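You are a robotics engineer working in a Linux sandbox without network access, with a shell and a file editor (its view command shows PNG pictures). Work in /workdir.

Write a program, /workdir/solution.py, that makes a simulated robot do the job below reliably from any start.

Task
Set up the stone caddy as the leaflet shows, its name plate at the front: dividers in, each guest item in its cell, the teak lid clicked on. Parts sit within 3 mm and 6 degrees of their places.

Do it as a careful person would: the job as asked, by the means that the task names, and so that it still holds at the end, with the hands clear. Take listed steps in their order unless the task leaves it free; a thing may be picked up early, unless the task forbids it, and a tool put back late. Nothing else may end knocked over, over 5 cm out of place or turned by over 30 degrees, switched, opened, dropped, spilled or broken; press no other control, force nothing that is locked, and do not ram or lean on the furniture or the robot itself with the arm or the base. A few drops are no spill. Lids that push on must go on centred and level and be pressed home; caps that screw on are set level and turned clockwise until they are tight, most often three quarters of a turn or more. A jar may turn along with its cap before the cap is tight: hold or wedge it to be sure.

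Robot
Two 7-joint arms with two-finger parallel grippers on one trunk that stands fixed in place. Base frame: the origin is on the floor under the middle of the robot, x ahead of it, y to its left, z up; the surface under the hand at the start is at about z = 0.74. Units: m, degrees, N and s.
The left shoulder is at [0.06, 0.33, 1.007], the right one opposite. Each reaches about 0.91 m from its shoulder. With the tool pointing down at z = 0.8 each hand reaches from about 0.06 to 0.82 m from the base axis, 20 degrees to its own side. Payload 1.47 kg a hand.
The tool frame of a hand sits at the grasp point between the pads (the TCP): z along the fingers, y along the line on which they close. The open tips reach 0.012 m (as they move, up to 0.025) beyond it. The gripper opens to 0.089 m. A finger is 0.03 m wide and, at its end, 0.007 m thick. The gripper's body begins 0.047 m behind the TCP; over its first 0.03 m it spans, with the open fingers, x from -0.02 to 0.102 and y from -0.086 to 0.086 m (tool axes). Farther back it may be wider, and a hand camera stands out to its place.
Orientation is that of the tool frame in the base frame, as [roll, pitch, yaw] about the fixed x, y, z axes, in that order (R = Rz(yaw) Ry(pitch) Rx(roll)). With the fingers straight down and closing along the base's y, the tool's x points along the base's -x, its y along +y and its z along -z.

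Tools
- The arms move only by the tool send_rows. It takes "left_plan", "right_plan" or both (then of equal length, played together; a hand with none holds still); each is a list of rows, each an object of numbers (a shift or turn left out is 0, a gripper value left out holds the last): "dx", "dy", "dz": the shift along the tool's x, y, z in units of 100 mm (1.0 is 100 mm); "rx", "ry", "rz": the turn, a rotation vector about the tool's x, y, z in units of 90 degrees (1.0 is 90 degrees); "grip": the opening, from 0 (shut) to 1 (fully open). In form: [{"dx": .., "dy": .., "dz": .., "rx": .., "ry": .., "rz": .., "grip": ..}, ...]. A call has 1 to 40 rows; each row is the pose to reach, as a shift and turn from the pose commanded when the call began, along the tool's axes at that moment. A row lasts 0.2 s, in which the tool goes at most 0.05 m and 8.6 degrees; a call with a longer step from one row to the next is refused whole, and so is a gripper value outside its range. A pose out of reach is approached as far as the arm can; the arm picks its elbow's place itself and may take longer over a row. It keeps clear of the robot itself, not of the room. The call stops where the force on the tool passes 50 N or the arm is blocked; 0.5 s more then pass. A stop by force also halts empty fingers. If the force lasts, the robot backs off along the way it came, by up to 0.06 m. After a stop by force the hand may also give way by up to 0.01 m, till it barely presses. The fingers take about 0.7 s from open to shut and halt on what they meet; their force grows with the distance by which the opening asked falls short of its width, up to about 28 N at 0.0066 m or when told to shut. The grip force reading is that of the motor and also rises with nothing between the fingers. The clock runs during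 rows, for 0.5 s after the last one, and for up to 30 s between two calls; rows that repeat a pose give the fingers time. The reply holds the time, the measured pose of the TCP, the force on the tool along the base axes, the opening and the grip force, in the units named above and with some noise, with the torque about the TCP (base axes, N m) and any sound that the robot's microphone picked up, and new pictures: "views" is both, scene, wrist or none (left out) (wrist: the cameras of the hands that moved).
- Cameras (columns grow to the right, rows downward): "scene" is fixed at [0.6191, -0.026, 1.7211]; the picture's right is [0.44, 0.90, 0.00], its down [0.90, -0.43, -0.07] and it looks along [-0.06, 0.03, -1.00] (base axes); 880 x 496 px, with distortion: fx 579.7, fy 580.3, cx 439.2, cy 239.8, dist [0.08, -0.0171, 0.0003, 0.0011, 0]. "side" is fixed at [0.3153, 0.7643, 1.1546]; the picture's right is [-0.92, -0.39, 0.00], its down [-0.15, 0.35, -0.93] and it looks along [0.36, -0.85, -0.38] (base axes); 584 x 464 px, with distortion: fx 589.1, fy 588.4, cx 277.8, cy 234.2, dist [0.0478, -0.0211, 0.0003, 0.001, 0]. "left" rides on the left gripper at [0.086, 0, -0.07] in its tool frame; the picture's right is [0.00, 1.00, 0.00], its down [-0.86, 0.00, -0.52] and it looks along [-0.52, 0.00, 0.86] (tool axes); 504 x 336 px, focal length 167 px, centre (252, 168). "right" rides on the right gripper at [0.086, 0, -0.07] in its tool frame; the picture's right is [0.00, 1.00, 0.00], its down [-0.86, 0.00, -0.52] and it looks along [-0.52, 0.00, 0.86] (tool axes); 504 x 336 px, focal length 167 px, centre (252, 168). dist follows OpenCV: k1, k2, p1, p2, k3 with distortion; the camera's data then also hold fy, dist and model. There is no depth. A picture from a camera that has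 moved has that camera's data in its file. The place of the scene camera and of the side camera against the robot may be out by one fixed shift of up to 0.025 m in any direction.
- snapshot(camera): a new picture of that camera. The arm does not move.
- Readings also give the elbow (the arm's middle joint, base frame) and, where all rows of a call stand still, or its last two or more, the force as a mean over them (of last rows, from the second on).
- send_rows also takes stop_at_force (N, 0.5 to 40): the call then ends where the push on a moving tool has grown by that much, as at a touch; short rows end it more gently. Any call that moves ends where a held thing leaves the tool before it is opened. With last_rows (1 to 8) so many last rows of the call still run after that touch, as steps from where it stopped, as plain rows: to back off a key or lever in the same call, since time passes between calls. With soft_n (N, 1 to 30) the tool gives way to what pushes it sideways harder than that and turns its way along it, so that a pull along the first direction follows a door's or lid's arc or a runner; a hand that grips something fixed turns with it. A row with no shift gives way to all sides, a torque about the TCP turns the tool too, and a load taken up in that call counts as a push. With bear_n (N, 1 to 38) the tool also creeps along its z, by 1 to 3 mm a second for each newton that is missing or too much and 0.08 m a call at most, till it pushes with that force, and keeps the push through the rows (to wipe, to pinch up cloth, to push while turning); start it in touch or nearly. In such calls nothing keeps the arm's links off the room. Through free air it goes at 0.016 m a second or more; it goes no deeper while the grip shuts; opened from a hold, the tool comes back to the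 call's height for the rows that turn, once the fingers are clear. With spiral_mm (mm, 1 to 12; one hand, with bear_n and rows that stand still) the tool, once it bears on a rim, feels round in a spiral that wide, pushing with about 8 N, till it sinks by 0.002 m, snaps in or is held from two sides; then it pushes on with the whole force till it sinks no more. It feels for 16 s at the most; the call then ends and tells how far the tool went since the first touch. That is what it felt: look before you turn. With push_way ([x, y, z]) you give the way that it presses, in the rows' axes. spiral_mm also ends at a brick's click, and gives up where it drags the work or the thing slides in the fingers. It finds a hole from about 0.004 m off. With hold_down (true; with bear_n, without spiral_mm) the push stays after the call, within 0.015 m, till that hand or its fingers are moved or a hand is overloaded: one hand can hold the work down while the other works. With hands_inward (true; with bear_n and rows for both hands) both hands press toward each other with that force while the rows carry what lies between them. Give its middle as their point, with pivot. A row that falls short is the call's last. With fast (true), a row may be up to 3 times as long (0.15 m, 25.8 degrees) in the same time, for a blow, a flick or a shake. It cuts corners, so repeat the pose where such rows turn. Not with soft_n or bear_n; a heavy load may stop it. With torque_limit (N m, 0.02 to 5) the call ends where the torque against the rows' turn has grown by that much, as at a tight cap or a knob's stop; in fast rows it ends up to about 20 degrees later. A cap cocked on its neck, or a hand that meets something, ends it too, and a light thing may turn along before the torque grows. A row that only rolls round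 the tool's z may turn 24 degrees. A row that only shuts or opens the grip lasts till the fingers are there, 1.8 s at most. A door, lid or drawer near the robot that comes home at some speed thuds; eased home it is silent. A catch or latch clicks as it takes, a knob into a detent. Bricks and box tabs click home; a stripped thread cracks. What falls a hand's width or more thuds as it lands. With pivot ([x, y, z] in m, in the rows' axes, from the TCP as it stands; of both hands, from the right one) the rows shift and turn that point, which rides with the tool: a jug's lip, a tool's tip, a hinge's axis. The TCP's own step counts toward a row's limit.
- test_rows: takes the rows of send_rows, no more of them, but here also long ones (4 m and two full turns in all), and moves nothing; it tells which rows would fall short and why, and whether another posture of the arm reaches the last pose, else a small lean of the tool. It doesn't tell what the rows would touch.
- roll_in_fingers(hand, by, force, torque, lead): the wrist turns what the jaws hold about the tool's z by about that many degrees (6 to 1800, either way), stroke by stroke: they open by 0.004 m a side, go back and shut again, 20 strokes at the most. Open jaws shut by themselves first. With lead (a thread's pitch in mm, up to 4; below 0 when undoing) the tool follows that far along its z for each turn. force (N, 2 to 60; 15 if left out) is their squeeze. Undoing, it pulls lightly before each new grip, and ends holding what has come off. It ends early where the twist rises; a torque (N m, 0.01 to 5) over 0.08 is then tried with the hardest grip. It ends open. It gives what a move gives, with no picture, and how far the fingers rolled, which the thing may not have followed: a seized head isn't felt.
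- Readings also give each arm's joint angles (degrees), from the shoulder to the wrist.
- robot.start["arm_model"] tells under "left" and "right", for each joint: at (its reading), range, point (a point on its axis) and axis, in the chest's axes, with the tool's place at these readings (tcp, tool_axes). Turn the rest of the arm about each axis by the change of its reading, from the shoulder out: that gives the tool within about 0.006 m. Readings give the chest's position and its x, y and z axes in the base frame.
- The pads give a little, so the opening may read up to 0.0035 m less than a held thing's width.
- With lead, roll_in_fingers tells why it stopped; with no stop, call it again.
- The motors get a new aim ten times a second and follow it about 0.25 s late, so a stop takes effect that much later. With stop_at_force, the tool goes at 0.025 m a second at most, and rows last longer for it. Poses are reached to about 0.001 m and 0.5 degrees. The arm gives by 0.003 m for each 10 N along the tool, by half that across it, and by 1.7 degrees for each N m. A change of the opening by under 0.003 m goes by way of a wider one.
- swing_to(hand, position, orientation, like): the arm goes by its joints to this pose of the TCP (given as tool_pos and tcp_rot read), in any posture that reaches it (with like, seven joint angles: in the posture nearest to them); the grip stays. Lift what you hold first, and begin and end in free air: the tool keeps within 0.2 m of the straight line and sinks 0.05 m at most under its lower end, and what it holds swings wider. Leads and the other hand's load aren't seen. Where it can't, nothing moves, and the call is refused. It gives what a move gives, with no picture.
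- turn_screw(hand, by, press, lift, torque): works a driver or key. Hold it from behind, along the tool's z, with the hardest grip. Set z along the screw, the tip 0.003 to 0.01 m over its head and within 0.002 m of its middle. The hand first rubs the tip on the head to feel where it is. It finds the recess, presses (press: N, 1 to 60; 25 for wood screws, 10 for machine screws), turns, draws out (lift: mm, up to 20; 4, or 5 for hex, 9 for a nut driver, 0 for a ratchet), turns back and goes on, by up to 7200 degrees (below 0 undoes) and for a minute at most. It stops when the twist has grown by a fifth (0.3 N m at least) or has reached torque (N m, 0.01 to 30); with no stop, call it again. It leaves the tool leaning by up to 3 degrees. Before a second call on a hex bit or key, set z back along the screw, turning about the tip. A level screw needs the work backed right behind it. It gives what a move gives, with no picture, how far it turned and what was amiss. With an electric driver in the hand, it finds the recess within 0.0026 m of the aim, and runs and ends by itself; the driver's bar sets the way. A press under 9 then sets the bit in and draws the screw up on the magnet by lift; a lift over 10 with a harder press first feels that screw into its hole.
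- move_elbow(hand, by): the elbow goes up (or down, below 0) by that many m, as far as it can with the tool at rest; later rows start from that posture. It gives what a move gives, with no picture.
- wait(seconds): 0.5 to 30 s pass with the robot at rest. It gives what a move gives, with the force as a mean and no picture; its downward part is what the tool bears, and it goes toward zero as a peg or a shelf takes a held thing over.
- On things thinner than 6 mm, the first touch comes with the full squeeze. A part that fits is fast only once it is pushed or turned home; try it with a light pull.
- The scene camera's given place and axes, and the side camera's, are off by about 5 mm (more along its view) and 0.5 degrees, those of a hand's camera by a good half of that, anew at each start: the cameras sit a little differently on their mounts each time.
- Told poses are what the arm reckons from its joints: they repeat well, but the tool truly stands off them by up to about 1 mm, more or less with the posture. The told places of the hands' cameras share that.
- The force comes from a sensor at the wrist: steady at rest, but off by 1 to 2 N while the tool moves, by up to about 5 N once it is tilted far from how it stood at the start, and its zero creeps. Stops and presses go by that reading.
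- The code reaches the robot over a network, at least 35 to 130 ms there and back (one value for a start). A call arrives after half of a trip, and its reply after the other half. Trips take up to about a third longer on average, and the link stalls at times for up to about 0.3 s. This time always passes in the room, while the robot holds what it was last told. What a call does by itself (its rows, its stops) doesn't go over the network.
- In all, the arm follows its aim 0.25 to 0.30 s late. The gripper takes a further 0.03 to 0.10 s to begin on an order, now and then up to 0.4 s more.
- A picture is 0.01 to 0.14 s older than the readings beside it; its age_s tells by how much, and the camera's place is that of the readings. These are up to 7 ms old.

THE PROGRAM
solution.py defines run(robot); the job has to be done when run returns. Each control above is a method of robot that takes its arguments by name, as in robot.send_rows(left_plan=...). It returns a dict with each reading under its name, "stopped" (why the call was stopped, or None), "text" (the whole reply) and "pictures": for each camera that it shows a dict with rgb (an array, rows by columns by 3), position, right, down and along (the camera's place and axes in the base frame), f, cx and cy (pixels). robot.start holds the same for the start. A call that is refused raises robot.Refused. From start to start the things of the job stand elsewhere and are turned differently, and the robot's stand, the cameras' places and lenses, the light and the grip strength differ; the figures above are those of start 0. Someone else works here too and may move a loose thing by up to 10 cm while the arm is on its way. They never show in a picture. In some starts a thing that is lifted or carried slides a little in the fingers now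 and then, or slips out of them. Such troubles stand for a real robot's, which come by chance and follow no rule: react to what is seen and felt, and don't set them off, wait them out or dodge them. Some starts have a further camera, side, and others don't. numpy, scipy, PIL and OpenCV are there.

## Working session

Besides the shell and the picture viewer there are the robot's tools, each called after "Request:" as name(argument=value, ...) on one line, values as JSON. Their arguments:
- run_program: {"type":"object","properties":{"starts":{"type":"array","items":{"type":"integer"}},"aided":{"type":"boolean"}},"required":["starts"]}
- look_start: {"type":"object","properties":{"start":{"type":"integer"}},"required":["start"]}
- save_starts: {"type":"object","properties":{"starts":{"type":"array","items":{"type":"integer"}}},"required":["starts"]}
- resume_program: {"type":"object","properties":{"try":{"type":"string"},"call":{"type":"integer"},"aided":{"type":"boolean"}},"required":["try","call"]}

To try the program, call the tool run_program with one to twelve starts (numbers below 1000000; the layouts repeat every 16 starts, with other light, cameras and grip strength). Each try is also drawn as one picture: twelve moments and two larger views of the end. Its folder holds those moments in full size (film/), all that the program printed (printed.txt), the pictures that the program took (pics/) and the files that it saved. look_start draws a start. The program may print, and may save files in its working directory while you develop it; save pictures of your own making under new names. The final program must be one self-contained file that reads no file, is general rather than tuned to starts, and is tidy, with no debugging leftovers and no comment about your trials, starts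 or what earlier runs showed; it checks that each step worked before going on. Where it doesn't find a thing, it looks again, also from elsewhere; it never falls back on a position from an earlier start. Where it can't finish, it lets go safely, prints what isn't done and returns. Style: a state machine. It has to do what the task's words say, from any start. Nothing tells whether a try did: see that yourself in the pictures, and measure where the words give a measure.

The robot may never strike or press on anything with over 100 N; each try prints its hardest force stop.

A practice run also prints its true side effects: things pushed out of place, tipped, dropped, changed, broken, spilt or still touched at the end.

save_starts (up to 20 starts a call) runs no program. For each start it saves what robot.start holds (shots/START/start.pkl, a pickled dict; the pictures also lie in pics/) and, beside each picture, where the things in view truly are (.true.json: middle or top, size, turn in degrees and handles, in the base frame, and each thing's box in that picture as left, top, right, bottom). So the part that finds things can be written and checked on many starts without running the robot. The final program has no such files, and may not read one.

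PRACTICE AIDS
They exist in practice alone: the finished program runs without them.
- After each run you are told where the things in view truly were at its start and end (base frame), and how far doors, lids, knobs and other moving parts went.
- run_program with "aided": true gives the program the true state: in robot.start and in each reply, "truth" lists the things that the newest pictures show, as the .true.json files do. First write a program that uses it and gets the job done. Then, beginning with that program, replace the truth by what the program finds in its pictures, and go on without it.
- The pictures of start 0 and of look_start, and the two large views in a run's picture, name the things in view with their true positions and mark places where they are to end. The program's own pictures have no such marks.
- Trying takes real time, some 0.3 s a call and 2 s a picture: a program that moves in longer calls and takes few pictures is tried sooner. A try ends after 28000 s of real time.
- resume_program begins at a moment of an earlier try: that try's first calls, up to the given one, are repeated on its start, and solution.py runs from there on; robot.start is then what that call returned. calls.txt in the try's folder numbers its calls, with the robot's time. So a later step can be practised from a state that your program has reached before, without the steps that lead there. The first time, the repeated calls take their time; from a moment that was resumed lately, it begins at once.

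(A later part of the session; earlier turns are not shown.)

```bash
cd /workdir; cat src/f_world.py src/g_arms.py
```

```text
# ---------------------------------------------------------------------------------------------
# What is known of the table
# ---------------------------------------------------------------------------------------------

class World:
    """The things, where they were last seen, and the bare table between them."""

    def __init__(self):
        self.fixes = {camera: np.zeros(6) for camera in ('scene', 'side', 'left', 'right')}
        self.leaflet, self.caddy, self.parts = make_leaflet(), make_caddy(), make_parts()
        self.jar, self.lid = self.parts[-2:]
        self.front_known = False
        self.room = np.zeros(GROUND.shape[:2], np.float32)

    def known(self, *but):
        return [thing for thing in [self.leaflet, self.caddy] + self.parts
                if thing.pose is not None and thing not in but]

    def loose(self):
        return [part for part in self.parts if not part.placed]

    def place_of(self, part):
        """The pose that the part is to have."""
        return (self.jar if part is self.lid else self.caddy).pose @ part.home

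    def hiders(self, *but):
        """All that may hide an edge from a camera, the rails of the dividers' stand included."""
        rails = Shape(Block((-0.036, 0.036), (-0.007, 0.007), (0, STAND_TOP - STAND_FLOOR)))
        return ([(thing.shape, thing.pose) for thing in self.known(*but)]
                + [(rails, part.pose) for part in self.loose()
                   if part.pose is not None and part.rest == 'racked'])

    def hidden(self, points, eye, *but):
        """Which of the points are hidden from the eye by something."""
        hidden = np.zeros(len(points), bool)
        for shape, pose in self.hiders(*but):
            starts = apply(inverse(pose), points)
            hidden |= shape.crosses(starts, apply(inverse(pose), eye) - starts, 0.005)
        return hidden

    def move_caddy(self, pose):
        """Gives the caddy a new pose; what is in it goes along."""
        for part in self.parts:
            if part.placed:
                part.pose = pose @ inverse(self.caddy.pose) @ part.pose
        self.caddy.pose = pose

    def others(self, thing):
        """What else is known; the parts in the caddy count as the caddy."""
        inside = [part for part in self.parts if part.placed and thing is self.caddy]
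        return self.known(thing, *inside)

    def gone(self, view, thing, least):
        """Whether the view shows that the thing has left its place."""
        merit = Search(view, thing, self.others(thing)).merit(thing.pose)
        log('merit', view.camera, thing.name, merit)
        return merit is not None and merit < least

    def find(self, view, thing):
        """Seeks the thing all over the table; tells whether it was found."""
        best, found = 0.85, None
        hiders = [(other.shape, other.pose) for other in self.others(thing)]
        for merit, pose, rest in Search(view, thing, self.others(thing)).anywhere():
            if merit > 0.5 and not self.over_caddy(thing, pose):
                estimate = measure([view], thing, pose, rest, hiders)
                score = merit + 0.5 * estimate.share + 0.1 * (rest == next(iter(thing.rests)))
                log('find', view.camera, thing.name, rest, merit, estimate.share, estimate.pose[:3, 3] * 1000)
                if score > best:
                    best, found = score, (estimate.pose, rest)
        if found and thing is self.caddy and self.front_known:
            flipped = abs(wrap(yaw_of(found[0]) - yaw_of(thing.pose))) > 90
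            self.move_caddy(found[0] @ turn('z', 180 * flipped))
        elif found:
            thing.pose, thing.rest = found
            if thing.rest == 'fallen':
                thing.fell_near = thing.middle
        return found is not None

    def over_caddy(self, thing, pose):
        if thing is self.caddy or self.caddy.pose is None:
            return False
        middle = apply(inverse(self.caddy.pose) @ pose, thing.shape.middle)
        return np.all(np.abs(middle[:2]) < CADDY_HALF)

    def likely_spot(self, view, part):
        """Where to look for a fallen part: where its colour shows near the place of its fall."""
        if part.pose is not None:
            return part.middle
        chart = seen_from_above(view, Search(view, part, self.known(part)).own, TABLE + RIM)
        away = np.linalg.norm(GROUND - part.fell_near[:2], axis=-1)
        chart = cv2.blur(chart, (11, 11)) * np.exp(-(away / 0.15) ** 2)
        cell = np.unravel_index(chart.argmax(), chart.shape)
        log('spot', chart[cell], GROUND[cell] * 1000, part.fell_near * 1000)
        return np.r_[GROUND[cell] if chart[cell] > 0.08 else part.fell_near[:2], TABLE + 0.075]

    def locate(self, views, part, spot):
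        """Finds out how the part lies near the spot, be it on the table or on something else;
        tells whether it was found."""
        searches = [Search(view, part, self.known(part)) for view in views]
        space = coloured_space(searches, spot)
        if len(space) < 10:
            return False
        found = []
        for rest, guesses in first_guesses(part, np.median(space, axis=0)).items():
            for pose in sorted(guesses, key=lambda pose: overlap(searches, pose))[-4:]:
                pose = climb(searches, pose, rest)
                estimate = measure(views, part, pose, rest, self.hiders(part), (5, 3, 2, 1.5))
                found.append((max(overlap(searches, estimate.pose), 0), estimate, rest))
        most = max(covered for covered, _, _ in found) + 1
        scores = [covered / most + estimate.share + 0.15 * (rest != 'astray')
                  for covered, estimate, rest in found]
        for i in np.argsort(scores)[::-1][:6]: log('locate', part.name, found[i][2], found[i][0] / most, found[i][1].share, found[i][1].sought, apply(found[i][1].pose, part.shape.middle) * 1000, 'z', found[i][1].pose[:3, 2])
        _, estimate, rest = found[int(np.argmax(scores))]
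        if estimate.share < 0.35:
            return False
        part.pose, part.rest = right_way_up(views, part, estimate.pose), rest
        return True

    def survey(self, view):
        """Forgets the loose parts that have left their places, and seeks all that is missing."""
        if self.leaflet.pose is None:
            merit, pose = find_leaflet(view, self.leaflet)
            if merit < 0.5:
                raise Setback('the leaflet is not to be seen')
            self.leaflet.pose = measure([view], self.leaflet, pose, 'upright', [], (4, 3, 2)).pose
        for part in self.loose():
            if part.pose is not None and self.gone(view, part, 0.5):
                part.pose = None
        if self.caddy.pose is None or self.gone(view, self.caddy, 0.7):
            self.find(view, self.caddy)
        for part in self.loose():
            if part.pose is None and not part.held:
                self.find(view, part)
        self.chart_room(view)

    def align_scene(self, view, seen):
        """Corrects the fixed camera's place, from where it saw the caddy and where that is."""
        self.fixes[view.camera][:3] += view.told[:3, :3].T @ (self.caddy.pose - seen)[:3, 3]
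        caddy = Estimate(self.caddy.shape, self.caddy.colours, self.caddy.pose, np.zeros(6))
        fit([(view, [caddy])], self.hiders(self.caddy), camera_spread=(0.02, 0.02, 0.015, 0.5, 0.5, 0.5))
        for thing in [self.leaflet] + self.loose():
            thing.pose = None
        self.survey(view)

    def plate_shows(self, view, side):
        """Whether the brass plate is seen on the caddy's long wall toward side."""
        y = CADDY_HALF[1] * np.sign(self.caddy.pose[:3, 1] @ side)
        points = apply(self.caddy.pose, [(x, y, z) for x in np.linspace(-0.022, 0.022, 12)
                                         for z in np.linspace(0.008, 0.032, 13)])
        pixels = view.project(points)
        free = view.open_to(pixels) & ~self.hidden(points, view.pose[:3, 3], self.caddy)
        brass = view.sample(view.masks['yellow'], pixels[None])[0]
        log('plate', free.mean(), brass[free].mean())
        return free.mean() > 0.3 and brass[free].mean() > 0.04

    def measure_caddy(self, views, calibrate):
        """Measures the caddy from close by; with calibrate, also how the camera is mounted."""
        caddy = self.caddy
        start = climb([Search(views[0], caddy, self.others(caddy))], caddy.pose, caddy.rest)
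        estimate = Estimate(caddy.shape, caddy.colours, start, (0.02, 0.02, 0, 0, 0, 3))
        fit([(view, [estimate]) for view in views], self.hiders(caddy), (8, 6, 4, 3, 2, 1.5, 1.5),
            (0.004,) * 3 + (0.5,) * 3 if calibrate else None)
        log('caddy', calibrate, (estimate.pose - caddy.pose)[:2, 3] * 1000, estimate.matched, estimate.sought, estimate.change[6], self.fixes[views[0].camera][:3] * 1000, np.degrees(self.fixes[views[0].camera][3:]))
        if estimate.share < 0.4:
            if calibrate:
                self.fixes[views[0].camera][:] = 0
            raise Setback('the caddy is not where it was')
        self.move_caddy(estimate.pose)

    def refine(self, views, part):
        """Measures a loose part from close by. The last of the views must show it there, and its
        neighbours where they were."""
        search = Search(views[-1], part, self.known(part))
        rough = len(views) == 1 and part.rest != 'astray'
        pose = climb([search], part.pose, part.rest) if rough else part.pose
        estimate = measure(views, part, pose, part.rest, self.hiders(part), (6, 4, 3, 2, 1.5))
        merit = search.merit(estimate.pose) or 0
        log('refine', part.name, 'merit', merit, 'share', estimate.share, estimate.sought, 'climb', (pose - part.pose)[:2, 3] * 1000, 'moved', (estimate.pose - part.pose)[:2, 3] * 1000, wrap(yaw_of(estimate.pose) - yaw_of(part.pose)), 'at', estimate.pose[:2, 3] * 1000)
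        if merit < 0.3 or estimate.share < 0.5:
            part.pose = None
            raise Setback('the %s is not where it was' % part.name)
        part.pose = estimate.pose
        for other in self.loose():
            if (other is not part and other.pose is not None and not other.is_divider
                    and length(other.middle - part.middle) < 0.25 and self.gone(views[-1], other, 0.1)):
                other.pose = None
                raise Setback('the %s has been moved' % other.name)

    def measure_hold(self, view, hand):
        """Measures how the held part sits in the fingers. It may have sunk there, and a divider
        may have pitched."""
        part, down = hand.held, -view.tool[2, :3]
        spread = (0.0004, 0.0003, 0.003, 0.2, 4 * part.is_divider, 0.2)
        estimates = [Estimate(part.shape, part.colours, shift(*down * sunk) @ hand.hold, spread,
                              shift(z=tip_reach(hand.gap) - 0.006), in_hand=True)
                     for sunk in (0.001, 0.005, 0.009)[:1 if part.is_divider else 3]]
        for estimate in estimates:
            fit([(view, [estimate])], self.hiders())
        best = max(estimates, key=lambda estimate: estimate.share)
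        log('hold', part.name, (best.pose - hand.hold)[:3, 3] * 1000, np.degrees(best.change[3:6]), best.matched, best.sought)
        if abs(np.degrees(best.change[4])) > 1.2:
            hand.hold = best.pose
        elif not part.is_divider:
            hand.hold = shift(*down * max(down @ (best.pose - hand.hold)[:3, 3], 0)) @ hand.hold

    def track(self, views, thing, pose, spread, hiders=()):
        """Fits a thing that should be much at this pose."""
        estimate = Estimate(thing.shape, thing.colours, pose, spread)
        fit([(view, [estimate]) for view in views], self.hiders(thing) + list(hiders))
        log('track', thing.name, estimate.change[:3] * 1000, np.degrees(estimate.change[3:6]), estimate.matched, estimate.sought)
        return estimate

    def sight_in(self, view, hand):
        """Measures the held part and what it goes into in one picture."""
        self.measure_hold(view, hand)
        held = [(hand.held.shape, hand.pose @ hand.hold)]
        caddy = self.track([view], self.caddy, self.caddy.pose, (5e-4, 5e-4, 0, 0, 0, 0.3), held)
        if caddy.share < 0.5:
            self.find(view, self.caddy)
            raise Setback('the caddy is not where it was')
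        self.move_caddy(caddy.pose)
        if hand.held is self.lid:
            jar = self.track([view], self.jar, self.jar.pose, (5e-4, 5e-4, 0, 0, 0, 0), held)
            self.jar.pose = jar.pose

    def sits(self, views, part):
        """Whether the views show the part down at its place, and upright; if so, notes that."""
        place, spin = self.place_of(part), 3 * bool(part.period)
        free = self.track(views, part, place, (0.001, 0.001, 0.004, 3, 3, spin))
        if free.share < 0.4 or free.change[2] > 0.0035 or lean_of(free.pose) > 5:
            return False
        if not part.is_divider:
            place = self.track(views, part, place, (0.001, 0.001, 0, 0, 0, spin)).pose
        part.pose, part.rest, part.fell_near = place, 'upright', None
        return True

    def missing(self, view):
        """The items that should show in the caddy by their colours, and don't."""
        return [part for part in self.parts if not part.is_divider and part is not self.jar
                and (Search(view, part, []).merit(part.pose) or 0) < 0.25]

    def chart_room(self, view):
        """Maps how far each spot is from anything but bare table and the known things."""
        bare = view.masks['table'] & ~view.masks['dark']
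        for thing in self.known(self.leaflet):
            if thing.rest != 'racked':
                mask, window = view.silhouette(thing.shape, thing.pose, 5)
                bare[window] |= mask
        bare = cv2.morphologyEx(bare.astype(np.uint8), cv2.MORPH_CLOSE, disc(2))
        chart = seen_from_above(view, bare, TABLE + STAND_TOP / 2) > 0.5
        self.room = cv2.distanceTransform(chart.astype(np.uint8), cv2.DIST_L2, 5) * CELL

    def room_at(self, points):
        cells = np.round((points[..., :2] - GROUND[0, 0]) / CELL).astype(int)
        cells = np.clip(cells, 0, np.array(self.room.shape) - 1)
        return self.room[cells[..., 0], cells[..., 1]]

    def clearance(self, points, *but):
        """How near the points come to a thing, or to low clutter; 0.03 at the most."""
        points = points.reshape(-1, 3)
        least = 0.03
        low = points[points[:, 2] < TABLE + STAND_TOP + least]
        if len(low):
            above = np.maximum(low[:, 2] - TABLE - STAND_TOP, 0)
            least = min(least, np.hypot(self.room_at(low), above).min())
        for thing in self.known(*but):
            corners = apply(thing.pose, thing.shape.corners)
            near = np.all((points > corners.min(0) - least) & (points < corners.max(0) + least), 1)
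            if near.any():
                local = apply(inverse(thing.pose), points[near])
                least = min(least, thing.shape.distance(local).min())
        return least


# ---------------------------------------------------------------------------------------------
# The arms
# ---------------------------------------------------------------------------------------------

MOST_STRETCH, MOST_ROLL = 0.641, 160


def pointing_down(x, y, z, yaw):
    """The tool's pose with the fingers straight down and the camera on the bearing yaw."""
    return standing(x, y, z, yaw) @ DOWN


def between(start, end, stride, swing=8.0):
    """Poses along the straight way to end, at most stride and swing apart."""
    step = untwist(inverse(start) @ end)
    count = int(np.ceil(max(length(step[:3]) / stride, np.degrees(length(step[3:])) / swing, 0.5)))
    return [start @ twist(step * i / count) for i in range(1, count + 1)]


class Hand:
    """One arm, moved by the poses of its tool."""

    def __init__(self, robot, name, side):
        self.robot, self.name, self.side = robot, name, side
        self.shoulder = np.array([0.06, 0.33 * side, 1.007])
        self.sounds = ''                    # all that was heard while this hand moved
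        self.read(robot.start)
        self.aim = self.pose
        self.held = self.hold = None        # the part in the fingers, and its pose in the tool
        self.parked = self.calibrated = False

    def read(self, reply):
        self.reply = reply
        self.sounds += reply.get('heard', '')
        self.pose = shift(*reply[self.name + '_tool_pos'])
        angles = reply[self.name + '_tcp_rot']
        self.pose[:3, :3] = Rotation.from_euler('xyz', angles, degrees=True).as_matrix()
        self.gap = reply[self.name + '_finger_gap']
        force = reply.get(self.name + '_mean force', reply[self.name + '_force'])
        self.load = np.array([force, reply[self.name + '_wrist_torque']], float)

    def stretch(self, pose):
        """How far the arm has to span from the shoulder to the wrist."""
        span = pose[:3, 3] - 0.247 * pose[:3, 2] - self.shoulder
        along = span @ pose[:3, 2]
        return np.hypot(along, length(span - along * pose[:3, 2]) - 0.076)

    def azimuth(self, pose):
        return bearing(pose[:3, 3] - self.shoulder)

    def roll(self, pose):
        """The turn of the last joint: 0 with the camera away from the shoulder."""
        yaw = np.degrees(np.arctan2(pose[1, 0] + pose[0, 1], pose[0, 0] - pose[1, 1]))
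        return wrap(yaw - self.azimuth(pose))

    def reaches(self, pose):
        return (self.stretch(pose) < MOST_STRETCH + 1e-4 and abs(self.roll(pose)) < MOST_ROLL
                and length((pose[:3, 3] - 0.247 * pose[:3, 2] - self.shoulder)[:2]) > 0.2)

    def drawn_in(self, pose):
        """The pose, brought toward the shoulder as far as the arm's length asks."""
        while self.stretch(pose) > MOST_STRETCH:
            pose = shift(*unit((self.shoulder - pose[:3, 3])[:2]) * 0.002) @ pose
        return pose

    def send(self, poses, opening=None, **options):
        """Runs rows through the poses; tells whether they ran to their end."""
        self.parked = False
        for first in range(0, len(poses), 20):
            rows = []
            for pose in poses[first:first + 20]:
                step = untwist(inverse(self.aim) @ pose) * np.repeat((10, 2 / np.pi), 3)
                rows.append(dict(zip(('dx', 'dy', 'dz', 'rx', 'ry', 'rz'), step.tolist())))
                if opening is not None:
                    rows[-1]['grip'] = float(min(opening / FULL_GAP, 1))
            self.read(self.robot.send_rows(**{self.name + '_plan': rows}, **options))
            self.aim = pose
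            short = length((self.pose - pose)[:3, 3]) > 0.006 and 'of reach' in self.reply['text']
            if short or self.reply['stopped']:
                self.aim = self.pose
                return False
        return True

    def follow(self, poses, stride=0.04, opening=None, rest=0):
        """Goes through the poses in free air, and rests for so many rows at the last."""
        way = [step for start, end in zip([self.aim] + poses, poses)
               for step in between(start, end, stride)]
        if not self.send(way + way[-1:] * rest, opening):
            why = self.reply['stopped'] or 'out of reach'
            raise Setback('the %s hand was stopped: %s' % (self.name, why))

    def feel(self, goal, force, stride=0.004):
        """Goes straight toward the goal; tells whether it touched something before."""
        start = self.aim
        if self.send(between(start, goal, stride), stop_at_force=force):
            return False
        way = unit((goal - start)[:3, 3])
        self.aim = shift(*way * (way @ (self.pose - goal)[:3, 3])) @ goal
        return True

    def grip(self, opening):
        self.send([self.aim], opening)

    def settle(self, goal):
        """Comes down onto the goal closely. The arm doesn't follow very small steps, so each
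        correction goes by way of a pose above, turned a little."""
        for _ in range(5):
            self.follow([goal @ shift(z=-0.005) @ turn('z', 3)] * 2 + [goal], rest=3)
            miss = untwist(inverse(goal) @ self.pose)
            if length(miss[:2]) < 0.0004 and np.degrees(np.abs(miss[3:])).max() < 0.25:
                break
            self.aim = goal @ twist(0.6 * miss)

    def look(self, fixes):
        self.send([self.aim] * 2, views='wrist')
        return View(self.name, self.reply['pictures'][self.name], fixes, self.pose, self.gap)

    def park(self):
        """Swings in beside the trunk, clear of the cameras' sight, with the elbow up."""
        if not self.parked:
            place = [0.27, 0.41 * self.side, 1.0]
            azimuth = bearing(place - self.shoulder)
            self.read(self.robot.swing_to(
                hand=self.name, position=place, orientation=[180.0, 0.0, 90.0 * self.side],
                like=[-azimuth * self.side, 0, 0, 110, 0, 60, 90 - abs(azimuth)]))
            self.aim, self.parked = self.pose, True
```

```bash
cd /workdir; cat src/h_planning.py
```

```text
# ---------------------------------------------------------------------------------------------
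# Planning
# ---------------------------------------------------------------------------------------------

FRONT_YAW = -90.0       # the caddy's yaw with its name plate toward the robot
PLAY = 0.003            # how far each finger opens to let go of something


def swept(poses, points):
    return np.array([apply(pose, points) for pose in poses])


def plan_route(world, hand, goal, opening):
    """A way up, over and down to the goal, as low as the things between allow. A long way passes
    above all loose parts, since one may have been moved into it."""
    start, skin = hand.aim, gripper_points(max(opening or 0, hand.gap))
    if hand.held:
        skin = np.vstack([skin, apply(hand.hold, hand.held.shape.skin)])

    def clearance(poses):
        steps = poses[:1] + [step for a, b in zip(poses, poses[1:]) for step in between(a, b, 0.01, 4)]
        return world.clearance(swept(steps, skin))

    turned = hand.roll(goal) - hand.roll(start) + wrap(hand.azimuth(goal) - hand.azimuth(start))
    tilted = untwist(inverse(start) @ turn('z', -turned) @ goal) * (0, 0, 0, 1, 1, 1)
    span = goal[:3, 3] - start[:3, 3]
    count = int(max(length(span[:2]) / 0.03, np.hypot(turned, np.degrees(length(tilted))) / 7.5)) + 1
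    at_ends = min(clearance([start]), clearance([goal]), 0.008) - 0.003
    lowest = max(start[2, 3], goal[2, 3])
    floor = TABLE + 0.02
    if length(span[:2]) > 0.05:
        floor = TABLE + max([0.012] + [part.top for part in world.loose() if not part.held]) + 0.008
    for inward, height in itertools.product((0, 0.06, 0.12), np.arange(lowest, lowest + 0.25, 0.01)):
        over = []
        for s in np.linspace(0, 1, count + 1):
            pose = turn('z', turned * s) @ start @ twist(tilted * s)
            pose[:3, 3] = start[:3, 3] + span * s
            pose[:2, 3] += unit((hand.shoulder - pose[:3, 3])[:2]) * inward * np.sin(np.pi * s)
            pose[2, 3] = height
            over.append(pose)
        up, down = between(start, over[0], 0.02), between(over[-1], goal, 0.02)
        up, over, down = ([hand.drawn_in(pose) for pose in leg] for leg in (up, over, down))
        if (swept(over, skin)[..., 2].min() > floor and clearance(over) > 0.014
                and clearance([start] + up) > at_ends and clearance(over[-1:] + down) > at_ends):
            return up + over + over[-1:] + down
    raise Setback('there is no free way for the %s hand' % hand.name)


def plan_hold(world, hand, part, pose, grasp, play, least=0.001, taste=lambda tool: 0.0):
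    """The best turn for the hand to hold the part at this pose, the fingers open by play.

    Returns its score and the part's pose, spun to suit; the score is None if nothing suits.
    """
    best = None, None
    skin = gripper_points(grasp.width + 2 * play)
    for spun in (pose @ spin for spin in part.spins()):
        tool = spun @ grasp.pose
        way = [tool, tool @ shift(z=-0.015), tool @ shift(z=-0.03), shift(z=0.015) @ tool]
        if abs(tool[2, 1]) > 0.4 or tool[2, 2] > -0.6 or not all(map(hand.reaches, way)):
            continue
        points = swept(way, skin)
        clearance = world.clearance(points, part)
        if clearance > least and points[..., 2].min() > TABLE + 0.001:
            score = (100 * min(clearance, 0.008) + taste(tool) - (hand.roll(tool) / 360) ** 2
                     - 5 * max(hand.stretch(tool) - 0.56, 0) - 3 * abs(tool[2, 1]))
            if best[0] is None or score > best[0]:
                best = score, spun
    return best


def plan_pick(world, hands, part, pose, grasps):
    """The best hand and grasp for taking the part at this pose, with the pose spun to suit and
    the fingers' play; None if there are none. Only where there is no other way may the fingers
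    brush something."""
    for plays, least in (((0.012, 0.006), 0.001), ((0.002,), -0.002)):
        options = []
        for hand, grasp, play in itertools.product(hands, grasps, plays):
            score, spun = plan_hold(world, hand, part, pose, grasp, play, least)
            if score is not None:
                tool = spun @ grasp.pose
                score += (10 * grasp.stands + 40 * play - lean_of(tool @ DOWN) / 60
                          - 0.3 * hand.stretch(tool))
                options.append((score, hand, grasp, spun, play))
        if options:
            return max(options, key=lambda option: option[0])[1:]
    return None


def plan_first_to_move(world, hands, part):
    """The part, if a hand can take it; else the nearest neighbour that one can."""
    near = [other for other in world.loose() if other.pose is not None and not other.is_divider
            and length(other.middle - part.middle) < 0.15 and other is not part]
    for other in [part] + sorted(near, key=lambda other: length(other.middle - part.middle)):
        if plan_pick(world, hands, other, other.pose, other.grasps):
            return other
    raise Setback('no hand can take the %s' % part.name)


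def plan_insertion(world, hand, part):
    """How to spin the held part at its place so that the fingers have most room, and the camera
    looks from outside. Fingers may brush the cartons, which are loose in their cells."""
    def outward(tool):
        return 6 * length((apply(tool, CAMERA_MOUNT) - world.caddy.middle)[:2])

    score, spun = plan_hold(world, hand, part, world.place_of(part), part.head, PLAY, -0.004, outward)
    if score is None:
        raise Setback('the hand has no room at the place of the %s' % part.name)
    return inverse(world.place_of(part)) @ spun


def serving(hands, caddy):
    """The hands that reach every cell of a caddy that stands at this pose."""
    cells = apply(caddy, [(x, y, 0) for x in (-PITCH, PITCH) for y in (-PITCH / 2, PITCH / 2)])
    return [hand for hand in hands
            if all(hand.stretch(pointing_down(x, y, 0.96, 0)) < 0.63 for x, y, _ in cells)]


def distance_to_way(way, points):
    """How near the caddy comes to each point of the table as it passes through these poses."""
    local = swept([inverse(pose) for pose in way], points)
    return np.linalg.norm(np.maximum(np.abs(local[..., :2]) - CADDY_HALF, 0), axis=-1).min(0)


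def slide_ways(start, x, y):
    """Ways to bring the caddy to a spot, front first: turning as it goes, or at one place."""
    span, turned = np.array([x, y]) - start[:2, 3], wrap(FRONT_YAW - yaw_of(start))
    moves = np.linspace(0, 1, int(length(span) / 0.015) + 2)
    turns = np.linspace(0, 1, int(abs(turned) / 6) + 2)
    stages = [[(s, s) for s in max(moves, turns, key=len)]]
    for at in (0, 0.5, 1):
        stages.append([(s, 0) for s in moves if s < at] + [(at, t) for t in turns]
                      + [(s, 1) for s in moves if s > at])
    return [[standing(*(start[:2, 3] + span * s), TABLE, yaw_of(start) + turned * t) for s, t in stage]
            for stage in stages]


def plan_slide(world, hands):
    """Where to slide the caddy so that the least has to be shifted: its way (empty if it may
    stay) and the parts that stand in that way."""
    start, loose = world.caddy.pose, [part for part in world.loose() if part.pose is not None]
    middles = np.array([part.middle for part in loose]).reshape(-1, 3)
    sizes = np.array([np.linalg.norm((apply(part.pose, part.shape.corners) - part.middle)[:, :2],
                                     axis=1).max() for part in loose])
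    fixed = np.array([part.is_divider for part in loose], bool)
    near = {hand: np.array([hand.stretch(pointing_down(x, y, 0.81, 0)) < MOST_STRETCH
                            for x, y, _ in middles], bool) for hand in hands}
    outline = world.caddy.shape.skin[world.caddy.shape.skin[:, 2] == 0]
    least_room = min(0.015, world.room_at(apply(start, outline)).min() - 0.003)

    ways = [[]] if abs(wrap(yaw_of(start) - FRONT_YAW)) < 3 else []
    for x, y in itertools.product(np.arange(0.48, 0.71, 0.02), np.arange(-0.12, 0.21, 0.02)):
        ways += slide_ways(start, x, y)
    best = np.inf, None, None
    for way in ways:
        end = way[-1] if way else start
        servers = serving(hands, end)
        far = ~np.any([near[hand] for hand in servers], axis=0)
        if not servers or (far & fixed).any():
            continue
        blocking, cost = np.zeros(len(loose), bool), 0.8 * (len(servers) < len(hands))
        if way:
            room = world.room_at(swept(way, outline)).min(1)
            if room.min() < max(least_room, 0.001) or room[-1] < 0.025:
                continue
            blocking = ~fixed & (distance_to_way(way, middles) < sizes + 0.016)
            cost += 0.5 + 2 * length((end - start)[:2, 3]) + 2 * abs(end[0, 3] - 0.56)
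        cost += (far | blocking).sum()
        if cost < best[0]:
            best = cost, way, [part for part, blocks in zip(loose, blocking) if blocks]
    if best[1] is None:
        raise Setback('the caddy cannot be brought within reach')
    return best[1:]


def plan_wall_grip(world, hands, way):
    """The hand, and its pose on the caddy, that can slide it farthest along the way; and how far."""
    best, skin = (0, 0, None, None), gripper_points(0.036)
    height = FLOOR + 0.010 + tip_reach(WALL)
    walls = [(side, 0) for side in range(4)] + list(itertools.product((0, 2), (-PITCH, PITCH)))
    for hand, (side, along), flip in itertools.product(hands, walls, (0, 180)):
        place = turn('z', 90 * side) @ shift(along, CADDY_HALF[1 - side % 2] - WALL / 2, height)
        grip = place @ turn('z', flip) @ DOWN
        tools = [pose @ grip for pose in way]
        count = 0
        while (count < len(way) and hand.reaches(shift(z=0.04) @ tools[count])
               and abs(hand.roll(tools[count]) - hand.roll(tools[max(count - 1, 0)])) < 90
               and world.clearance(apply(tools[count], skin), world.caddy) > 0.002):
            count += 1
        if count > 1:
            ease = -max(map(hand.stretch, tools[:count])) - 0.05 * (side % 2) - 3 * abs(along)
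            best = max(best, (count, ease, hand, grip), key=lambda option: option[:2])
    if best[2] is None:
        raise Setback('no hand can take hold of the caddy')
    return best[2], best[3], best[0]


def plan_spot(world, hand, part, grasp, servers, way):
    """A free spot, off the caddy's way, where this hand can stand the part for a serving hand;
    or, if its grasp doesn't allow that, lay it down so that it can be stood from there."""
    lie = part.rests['upright' if grasp.stands else 'fallen'][0]
    takers = servers if grasp.stands else [hand]
    next_grasps = [part.head] if grasp.stands else [other for other in part.grasps if other.stands]
    needed = 0.03 + np.linalg.norm(apply(lie, part.shape.corners)[:, :2], axis=1).max()
    spots = GROUND[::5, ::5].reshape(-1, 2)
    spots = np.c_[spots, np.full(len(spots), TABLE + 0.007)]
    spots = spots[(spots[:, 0] > 0.36) & (np.abs(spots[:, 1]) < 0.42)]
    space = np.min([distance_to_way(way + [world.caddy.pose], spots), world.room_at(spots)]
                   + [thing.shape.distance(apply(inverse(thing.pose), spots))
                      for thing in world.known(part)], axis=0)
    cost = np.linalg.norm(spots - hand.pose[:3, 3], axis=1) - 5 * np.minimum(space, needed + 0.025)
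    for x, y, _ in spots[space > needed][np.argsort(cost[space > needed])]:
        if all(taker.stretch(pointing_down(x, y, 0.9, 0)) > 0.6 for taker in takers):
            continue
        for askew in (0, 45, -45, 90, -90):
            pose = standing(x, y, TABLE, bearing(hand.shoulder - (x, y, 0)) + 90 + askew) @ lie
            _, spun = plan_hold(world, hand, part, pose, grasp, 0.008, 0.004)
            if spun is not None and plan_pick(world, takers, part, spun, next_grasps):
                return spun
    raise Setback('there is no free spot for the %s' % part.name)


def plan_meeting(giver, taker):
    """The giver's pose at which a divider can pass between the two hands, each leaning in from
    its own side; and the taker's grasp."""
    options = []
    for yaw, lean, spin in itertools.product(range(0, 360, 15), (-45, 45), (0, 180)):
        pose = standing(0.52, 0, 0.94, yaw) @ turn('x', lean)
        grasp = Grasp((-PITCH / 2, 0, 0.021), 0.005, way=DOWN @ turn('z', spin))
        giving, taking = pose @ inverse(giver.hold), pose @ grasp.pose
        if giving[2, 2] < -0.45 and giving[1, 2] * giver.side < -0.45:
            strain = max(abs(giver.roll(giving)), abs(taker.roll(taking))) + abs(wrap(yaw, 180))
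            options.append((strain, giving, grasp))
    return min(options, key=lambda option: option[0])[1:]
```

```bash
cd /workdir; cat src/i_job.py
```

```text
# ---------------------------------------------------------------------------------------------
# The job
# ---------------------------------------------------------------------------------------------

class Job:
    """The state machine. Each state is a method that returns the next state, or raises a
    Setback, which leads to the state recover."""

    MOST_ATTEMPTS = 30      # picks and setbacks, for any one part

    def __init__(self, robot):
        self.robot, self.world = robot, World()
        self.hands = [Hand(robot, 'left', 1), Hand(robot, 'right', -1)]
        self.scene = None                   # the newest view of the fixed camera
        self.hand, self.part, self.grasp = self.hands[0], None, None
        self.errand = None                  # the state for which the held part was taken
        self.way = []                       # the poses through which the caddy is to slide
        self.caddy_set = None               # where the caddy was found fit to be filled
        self.attempts = collections.Counter()

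    def run(self):
        state = self.survey
        while state:
            try:
                state = state()
            except (Setback, self.robot.Refused) as setback:
                print('Setback:', setback)
                self.attempts[self.part] += 1
                state = self.recover
            if state and self.attempts[self.part] > self.MOST_ATTEMPTS:
                state = self.give_up

    # The states that see and decide

    def survey(self):
        """With the arms out of the way, sees where everything is."""
        for hand in self.hands:
            self.withdraw(hand)
        self.scene = self.snapshot('scene')
        self.world.survey(self.scene)
        if self.world.caddy.pose is None:
            return self.search
        return self.choose if self.world.front_known else self.read_plate

    def search(self):
        """Looks from elsewhere for what the fixed camera doesn't show."""
        world = self.world
        thing = world.caddy if world.caddy.pose is None else self.part
        for view in self.other_views():
            if world.find(view, thing):
                return self.choose if world.front_known else self.read_plate
        raise Setback('the %s is not to be seen' % thing.name)

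    def read_plate(self):
        """Looks at the caddy's long sides from close by, to learn which has the name plate."""
        world, caddy = self.world, self.world.caddy
        hand, seen = self.nearest(caddy.middle), caddy.pose
        near_side = caddy.pose[:3, 1] * -np.sign(caddy.pose[0, 1])
        view = self.view_from(hand, caddy.middle + (0, 0, 0.13), bearing(near_side) + 45)
        world.measure_caddy([view], not hand.calibrated)
        world.align_scene(self.scene, seen)
        for side, askew in ((near_side, 0), (-near_side, 0), (near_side, 40), (near_side, -40)):
            place = caddy.middle + apply(turn('z', askew), side * 0.07) + (0, 0, 0.11)
            if world.plate_shows(self.view_from(hand, place, bearing(side) + askew), side):
                caddy.pose = caddy.pose @ turn('z', 180 * (caddy.pose[:3, 1] @ side > 0))
                world.front_known = True
                return self.choose
        raise Setback('the name plate is not to be seen')

    def choose(self):
        """Decides what is to be done next."""
        world, caddy = self.world, self.world.caddy
        for self.part in world.loose():
            if self.part.fell_near is not None:
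                return self.examine
        self.part = None
        if (self.caddy_set is None or length(caddy.middle - self.caddy_set) > 0.02
                or abs(wrap(yaw_of(caddy.pose) - FRONT_YAW)) > 4):
            self.way, blockers = plan_slide(world, self.hands)
            if blockers:
                self.part = blockers[0]
                return self.pick_to_shift
            if self.way:
                return self.slide
            self.caddy_set = caddy.middle
        if not world.loose():
            return self.finish
        self.part = part = world.loose()[0]
        if part.pose is None:
            return self.search
        plan = plan_pick(world, serving(self.hands, caddy.pose), part, part.pose, [part.head])
        if plan is None or part.rest == 'astray':
            return self.pick_to_shift
        self.hand = plan[0]
        return self.pick_to_insert if self.hand.calibrated else self.calibrate

    def calibrate(self):
        """Views the caddy from all round, to learn how the hand's camera sits on its mount."""
        hand, caddy = self.hand, self.world.caddy
        yaws = sorted((yaw_of(caddy.pose) + 45 + 90 * i for i in range(4)),
                      key=lambda yaw: hand.roll(pointing_down(*caddy.middle, yaw)))
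        views = [self.view_from(hand, caddy.middle + (0, 0, 0.085), yaw) for yaw in yaws]
        self.world.measure_caddy(views, True)
        hand.calibrated = True
        return self.choose

    def examine(self):
        """Looks from three sides at a part that has fallen, to learn how it lies."""
        world, part = self.world, self.part
        spot = world.likely_spot(self.scene, part)
        self.hand = hand = self.nearest(spot)
        ahead = bearing(spot - hand.shoulder) + 20 * (self.attempts[part] % 3 - 1)
        views = [self.view_from(hand, spot + (0, 0, 0.09), ahead + yaw) for yaw in (-110, 0, 110)]
        part.pose = None
        if part is world.loose()[0] and not self.way and world.sits(views, part):
            return self.press if part is world.lid else self.tick_off
        if not world.locate(views, part, spot):
            self.attempts[part] += 1
            return self.search
        part.fell_near = None
        return self.choose

    # The states that handle things

    def slide(self):
        """Takes the caddy by a wall, and slides it over the table."""
        world, caddy, way = self.world, self.world.caddy, self.way
        self.attempts[None] += 1
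        while len(way) > 1:
            hand, grip, count = plan_wall_grip(world, self.hands, way)
            self.travel(hand, hand.drawn_in(shift(z=0.07) @ caddy.pose @ grip), 0.036)
            world.measure_caddy([hand.look(world.fixes)], not hand.calibrated)
            if length((caddy.pose - way[0])[:3, 3]) > 0.012:
                raise Setback('the caddy is not where it was')
            hand.follow([shift(z=0.03) @ caddy.pose @ grip], 0.02)
            if hand.feel(caddy.pose @ grip, 6, 0.005):
                raise Setback('the fingers met something beside the wall of the caddy')
            hand.grip(0)
            try:
                if abs(hand.gap - WALL) < 0.004:
                    hand.follow([pose @ grip for pose in way[1:count]], 0.015, rest=2)
                if abs(hand.gap - WALL) > 0.004:
                    raise Setback('the fingers lost the wall of the caddy')
                moved = hand.pose @ inverse(grip)
                world.move_caddy(standing(*moved[:2, 3], TABLE, yaw_of(moved)))
            finally:
                hand.grip(0.03)
                hand.follow([hand.drawn_in(shift(z=0.05) @ hand.aim)])
            way = way[count - 1:]
        self.way, self.caddy_set = [], caddy.middle
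        return self.survey

    def pick_to_shift(self):
        """Takes a part that is in the caddy's way, out of a serving hand's reach, or fallen; or,
        if that is hemmed in, a neighbour."""
        self.attempts[self.part] += 1
        self.part = plan_first_to_move(self.world, self.hands, self.part)
        self.errand = self.set_down
        self.take(self.hands, self.part.grasps)
        if self.part.is_divider and not self.grasp.stands:
            self.errand = self.hand_over
        return self.errand

    def hand_over(self):
        """Passes a divider that was picked up flat to the other hand, which can stand it."""
        world, giver, part = self.world, self.hand, self.part
        taker = self.hands[self.hands.index(giver) - 1]
        meeting, grasp = plan_meeting(giver, taker)
        self.travel(giver, meeting)
        tool = giver.pose @ giver.hold @ grasp.pose
        taker.follow(plan_route(world, taker, tool @ shift(z=-0.08), 0.035), opening=0.035)
        taker.follow([tool @ shift(z=-0.03)], 0.02)
        if not taker.feel(tool, 4):
            taker.grip(grasp.shut)
        log('taker', taker.gap * 1000, taker.load[0])
        if not grasp.holds(taker.gap):
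            taker.grip(0.035)
            taker.follow([tool @ shift(z=-0.08)], 0.02)
            raise Setback('the %s hand missed the %s' % (taker.name, part.name))
        self.let_go(0.008, 0.08)
        self.now_holds(taker, grasp, inverse(grasp.pose))
        self.errand = self.set_down
        return self.errand

    def set_down(self):
        """Puts the held part on a free spot of the table, upright if the grasp allows."""
        world, hand, part = self.world, self.hand, self.part
        servers = serving(self.hands, self.way[-1] if self.way else world.caddy.pose)
        spot = plan_spot(world, hand, part, self.grasp, servers, self.way)
        tool = spot @ inverse(hand.hold)
        self.travel(hand, shift(z=0.016) @ tool)
        hand.feel(shift(z=-0.006) @ tool, 3, 0.002)
        self.let_go(0.008)
        part.pose, part.rest = spot, 'upright' if self.grasp.stands else 'fallen'
        return self.survey

    def pick_to_insert(self):
        self.attempts[self.part] += 1
        self.errand = self.insert
        self.take([self.hand], [self.part.head])
        return self.errand

    def insert(self):
        """Brings the held part over its place, sights it in, and lowers it till it sits."""
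        world, hand, part = self.world, self.hand, self.part
        spin = plan_insertion(world, hand, part)
        above = shift(z=part.entry + 0.014) @ world.place_of(part) @ spin @ inverse(hand.hold)
        while not part.is_divider and world.hidden([(above @ hand.hold)[:3, 3]],
                                                   apply(above, CAMERA_MOUNT))[0]:
            above = shift(z=0.005) @ above
        self.travel(hand, hand.drawn_in(above))
        world.sight_in(hand.look(world.fixes), hand)
        seat = world.place_of(part) @ spin @ inverse(hand.hold)
        hand.settle(shift(z=part.entry + 0.008) @ seat)
        if not self.lower(seat):
            hand.follow([shift(z=part.entry + 0.014) @ seat], 0.01)
            raise Setback('the %s does not go home' % part.name)
        self.let_go(0.0013 if part is world.lid else PLAY)
        return self.check

    def check(self):
        """Looks whether the part, let go, sits at its place."""
        world, hand, part = self.world, self.hand, self.part
        hand.follow([hand.drawn_in(shift(z=0.02) @ hand.aim)])
        if not world.sits([hand.look(world.fixes)], part):
            part.lose(part.middle)
            raise Setback('the %s does not sit at its place' % part.name)
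        return self.press if part is world.lid else self.tick_off

    def press(self):
        """Presses on the lid with the finger tips, harder and harder, till it snaps home."""
        hand, lid = self.hand, self.part
        top = pointing_down(*apply(lid.pose, (0, 0, lid.top + tip_reach(0))), yaw_of(hand.aim))
        self.travel(hand, shift(z=0.012) @ top, 0)
        hand.feel(shift(z=-0.004) @ top, 2.5, 0.0015)
        touch = hand.aim
        for depth in np.arange(0.002, 0.02, 0.002):
            if self.snapped() or not hand.send([shift(z=-depth) @ touch] * 2):
                break
            log('press', depth * 1000, (hand.pose - top)[:3, 3] * 1000, hand.load[0])
        hand.follow([shift(z=0.02) @ top], 0.01)
        if not self.snapped():
            lid.lose(lid.middle)
            raise Setback('the lid does not click')
        return self.tick_off

    def tick_off(self):
        self.part.placed = True
        return self.survey

    def recover(self):
        """Goes on after a setback: with the part if it is still held, else from a new survey.
        A part that will not go in is put down now and then, to be taken afresh."""
        hand, part = self.hand, self.hand.held
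        if part:
            hand.grip(self.grasp.shut)
            if self.grasp.holds(hand.gap):
                if self.errand == self.insert and self.attempts[part] % 4 == 0:
                    self.errand = self.set_down
                return self.errand
            hand.held = None
            part.lose(hand.pose[:3, 3])
        return self.survey

    def finish(self):
        """With the hands away, makes sure that the items all show in their cells."""
        for self.part in self.world.missing(self.scene):
            self.part.lose(self.part.middle)
            raise Setback('the %s is not in its cell' % self.part.name)
        print('The caddy is set up.')

    def give_up(self):
        """Puts down what is held, draws the hands back, and tells what is left."""
        hand, self.part = self.hand, self.hand.held
        with contextlib.suppress(Setback, self.robot.Refused):
            if hand.held:
                self.set_down()
        with contextlib.suppress(Setback, self.robot.Refused):
            if hand.held:
                hand.feel(shift(z=TABLE - hand.aim[2, 3]) @ hand.aim, 3)
                self.let_go(0.008)
            for hand in self.hands:
                self.withdraw(hand)
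        left = [part.name for part in self.world.loose()]
        print('Not done:', ', '.join(left or ['the name plate is not at the front']))

    # Moves and looks that the states are made of

    def nearest(self, place):
        return min(self.hands, key=lambda hand: length(place - hand.shoulder))

    def snapped(self):
        return any('snap' in hand.sounds for hand in self.hands)

    def travel(self, hand, goal, opening=None):
        for other in self.hands:
            if other is not hand:
                self.withdraw(other)
        hand.follow(plan_route(self.world, hand, goal, opening), opening=opening, rest=1)

    def withdraw(self, hand):
        if not hand.parked:
            roll = hand.roll(hand.pose)
            if hand.pose[2, 3] < 0.95 or abs(roll) > 120:
                x, y, _ = hand.shoulder + unit((hand.pose[:3, 3] - hand.shoulder) * (1, 1, 0)) * 0.4
                goal = pointing_down(x, y, 1.0, hand.azimuth(hand.pose) + np.clip(roll, -110, 110))
                hand.follow(plan_route(self.world, hand, goal, None))
            hand.park()

    def snapshot(self, camera):
        picture = self.robot.snapshot(camera=camera)['pictures'][camera]
        return View(camera, picture, self.world.fixes)

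    def view_from(self, hand, place, yaw):
        """A picture from about this place, or from as much higher as keeps the hand clear."""
        x, y, z = place
        roll = np.clip(hand.roll(pointing_down(x, y, z, yaw)), 5 - MOST_ROLL, MOST_ROLL - 5)
        yaw, skin = bearing(np.array(place) - hand.shoulder) + roll, gripper_points(FULL_GAP)
        while self.world.clearance(apply(hand.drawn_in(pointing_down(x, y, z, yaw)), skin)) < 0.016:
            x, z = x - 0.004, z + 0.006
        self.travel(hand, hand.drawn_in(pointing_down(x, y, z, yaw)), FULL_GAP)
        return hand.look(self.world.fixes)

    def other_views(self):
        """Views of the table by each hand in turn, taken as they are asked for."""
        for hand, (x, y, yaw) in itertools.product(self.hands, ((0.6, 0.1, 90), (0.5, 0.25, -90))):
            yield self.view_from(hand, (x, y * hand.side, 0.98), yaw * hand.side)

    def take(self, hands, grasps):
        """Looks at the part from one side and from close above, then takes it and lifts it."""
        world, part = self.world, self.part

        def plan(candidates):
            found = plan_pick(world, candidates, part, part.pose, grasps)
            if found is None:
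                raise Setback('no hand can take the %s' % part.name)
            return found

        hand, grasp, part.pose, play = plan(hands)
        tool, top = part.pose @ grasp.pose, apply(part.pose, part.shape.corners)[:, 2].max()
        roll = hand.roll(tool)
        yaw = hand.azimuth(tool) + roll - np.copysign(60, roll)
        views = [self.view_from(hand, (*part.middle[:2], top + 0.055), yaw)]
        world.refine(views, part)
        hand, grasp, part.pose, play = plan([hand])
        tool, opening = part.pose @ grasp.pose, grasp.width + 2 * play
        back = (top + 0.008 - apply(tool, (0, 0, tip_reach(grasp.width)))[2]) / -tool[2, 2]
        self.travel(hand, hand.drawn_in(tool @ shift(z=-back - 0.02)), opening)
        hand.follow([hand.drawn_in(tool @ shift(z=-back))], 0.02, rest=1)
        world.refine(views + [hand.look(world.fixes)], part)
        tool = part.pose @ grasp.pose
        hand.follow([hand.drawn_in(tool @ shift(z=-back))])
        if hand.feel(tool, 5, 0.005):
            hand.follow([hand.aim @ shift(z=-back)])
            part.fell_near = part.middle
            raise Setback('the fingers met something beside the %s' % part.name)
        hand.follow([tool], rest=1)
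        hold = inverse(grasp.pose)
        hold[[0, 2], 3] = (inverse(hand.pose) @ part.pose)[[0, 2], 3]
        hand.grip(grasp.shut)
        log('grip', part.name, hand.gap * 1000, hand.reply[hand.name + '_grip_force'], 'slant', grasp.slant, 'lean', lean_of(tool @ DOWN), 'play', play * 1000)
        if not grasp.holds(hand.gap):
            hand.grip(opening)
            hand.follow([hand.aim @ shift(z=-back)])
            raise Setback('the fingers missed the %s' % part.name)
        self.now_holds(hand, grasp, hold)
        hand.follow([shift(z=0.015) @ hand.aim], 0.005)

    def now_holds(self, hand, grasp, hold):
        self.hand, self.grasp = hand, grasp
        hand.held, hand.hold = self.part, hold
        self.part.pose, self.part.held = None, True

    def lower(self, seat):
        """Lowers the held part gently. Where it catches, edges away from the touch and goes on.
        Tells whether the tool came down to the seat."""
        hand, part = self.hand, self.part
        free = hand.load
        for _ in range(8):
            hand.feel(shift(z=seat[2, 3] - 0.004 - hand.aim[2, 3]) @ hand.aim, 2.5, 0.0015)
            height = hand.pose[2, 3] - seat[2, 3]
            log('lower', part.name, 'at', untwist(inverse(seat) @ hand.pose)[:3] * 1000, np.degrees(untwist(inverse(seat) @ hand.pose)[3:]))
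            if not self.grasp.holds(hand.gap):
                raise Setback('the %s has slipped out' % part.name)
            if height < 0.002:
                return True
            hand.follow([shift(z=-0.0012) @ hand.aim], rest=2)
            force, torque = (hand.load - free) @ hand.pose[:3, :3]
            log('   push', untwist(inverse(seat) @ hand.pose)[:3] * 1000, force, torque)
            if force[2] > -0.7:
                continue
            if height < min(0.012, part.entry / 2):
                return True
            step = np.clip(0.0004 * force[:2], -0.0006, 0.0006)
            if not part.is_divider:     # a high touch is on a divider, a low one on the rim
                outward = self.world.caddy.pose[:3, :2] @ np.sign(part.home[:2, 3])
                step += (0.0007 if height > 0.036 else -0.0007) * outward @ hand.pose[:3, :2]
            elif abs(force[1]) < -0.7 * force[2]:       # the torque tells which end touches
                touch = -torque[1] / force[2] - hand.hold[0, 3]
                step[0] -= 0.0007 * np.sign(touch) * (abs(touch) > 0.025)
            hand.follow([shift(z=0.003) @ hand.aim @ shift(*step)], rest=2)
        return False

    def let_go(self, play, away=0.02):
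        """Opens the fingers, and draws them back till they are so far away from the part."""
        hand, part = self.hand, self.hand.held
        part.pose, part.held, hand.held = hand.pose @ hand.hold, False, None
        depth = tip_reach(self.grasp.width) - apply(hand.hold, part.shape.corners)[:, 2].min()
        hand.grip(self.grasp.width + 2 * play)
        hand.follow([hand.drawn_in(hand.aim @ shift(z=-depth - away))], 0.01)


def run(robot):
    Job(robot).run()
```

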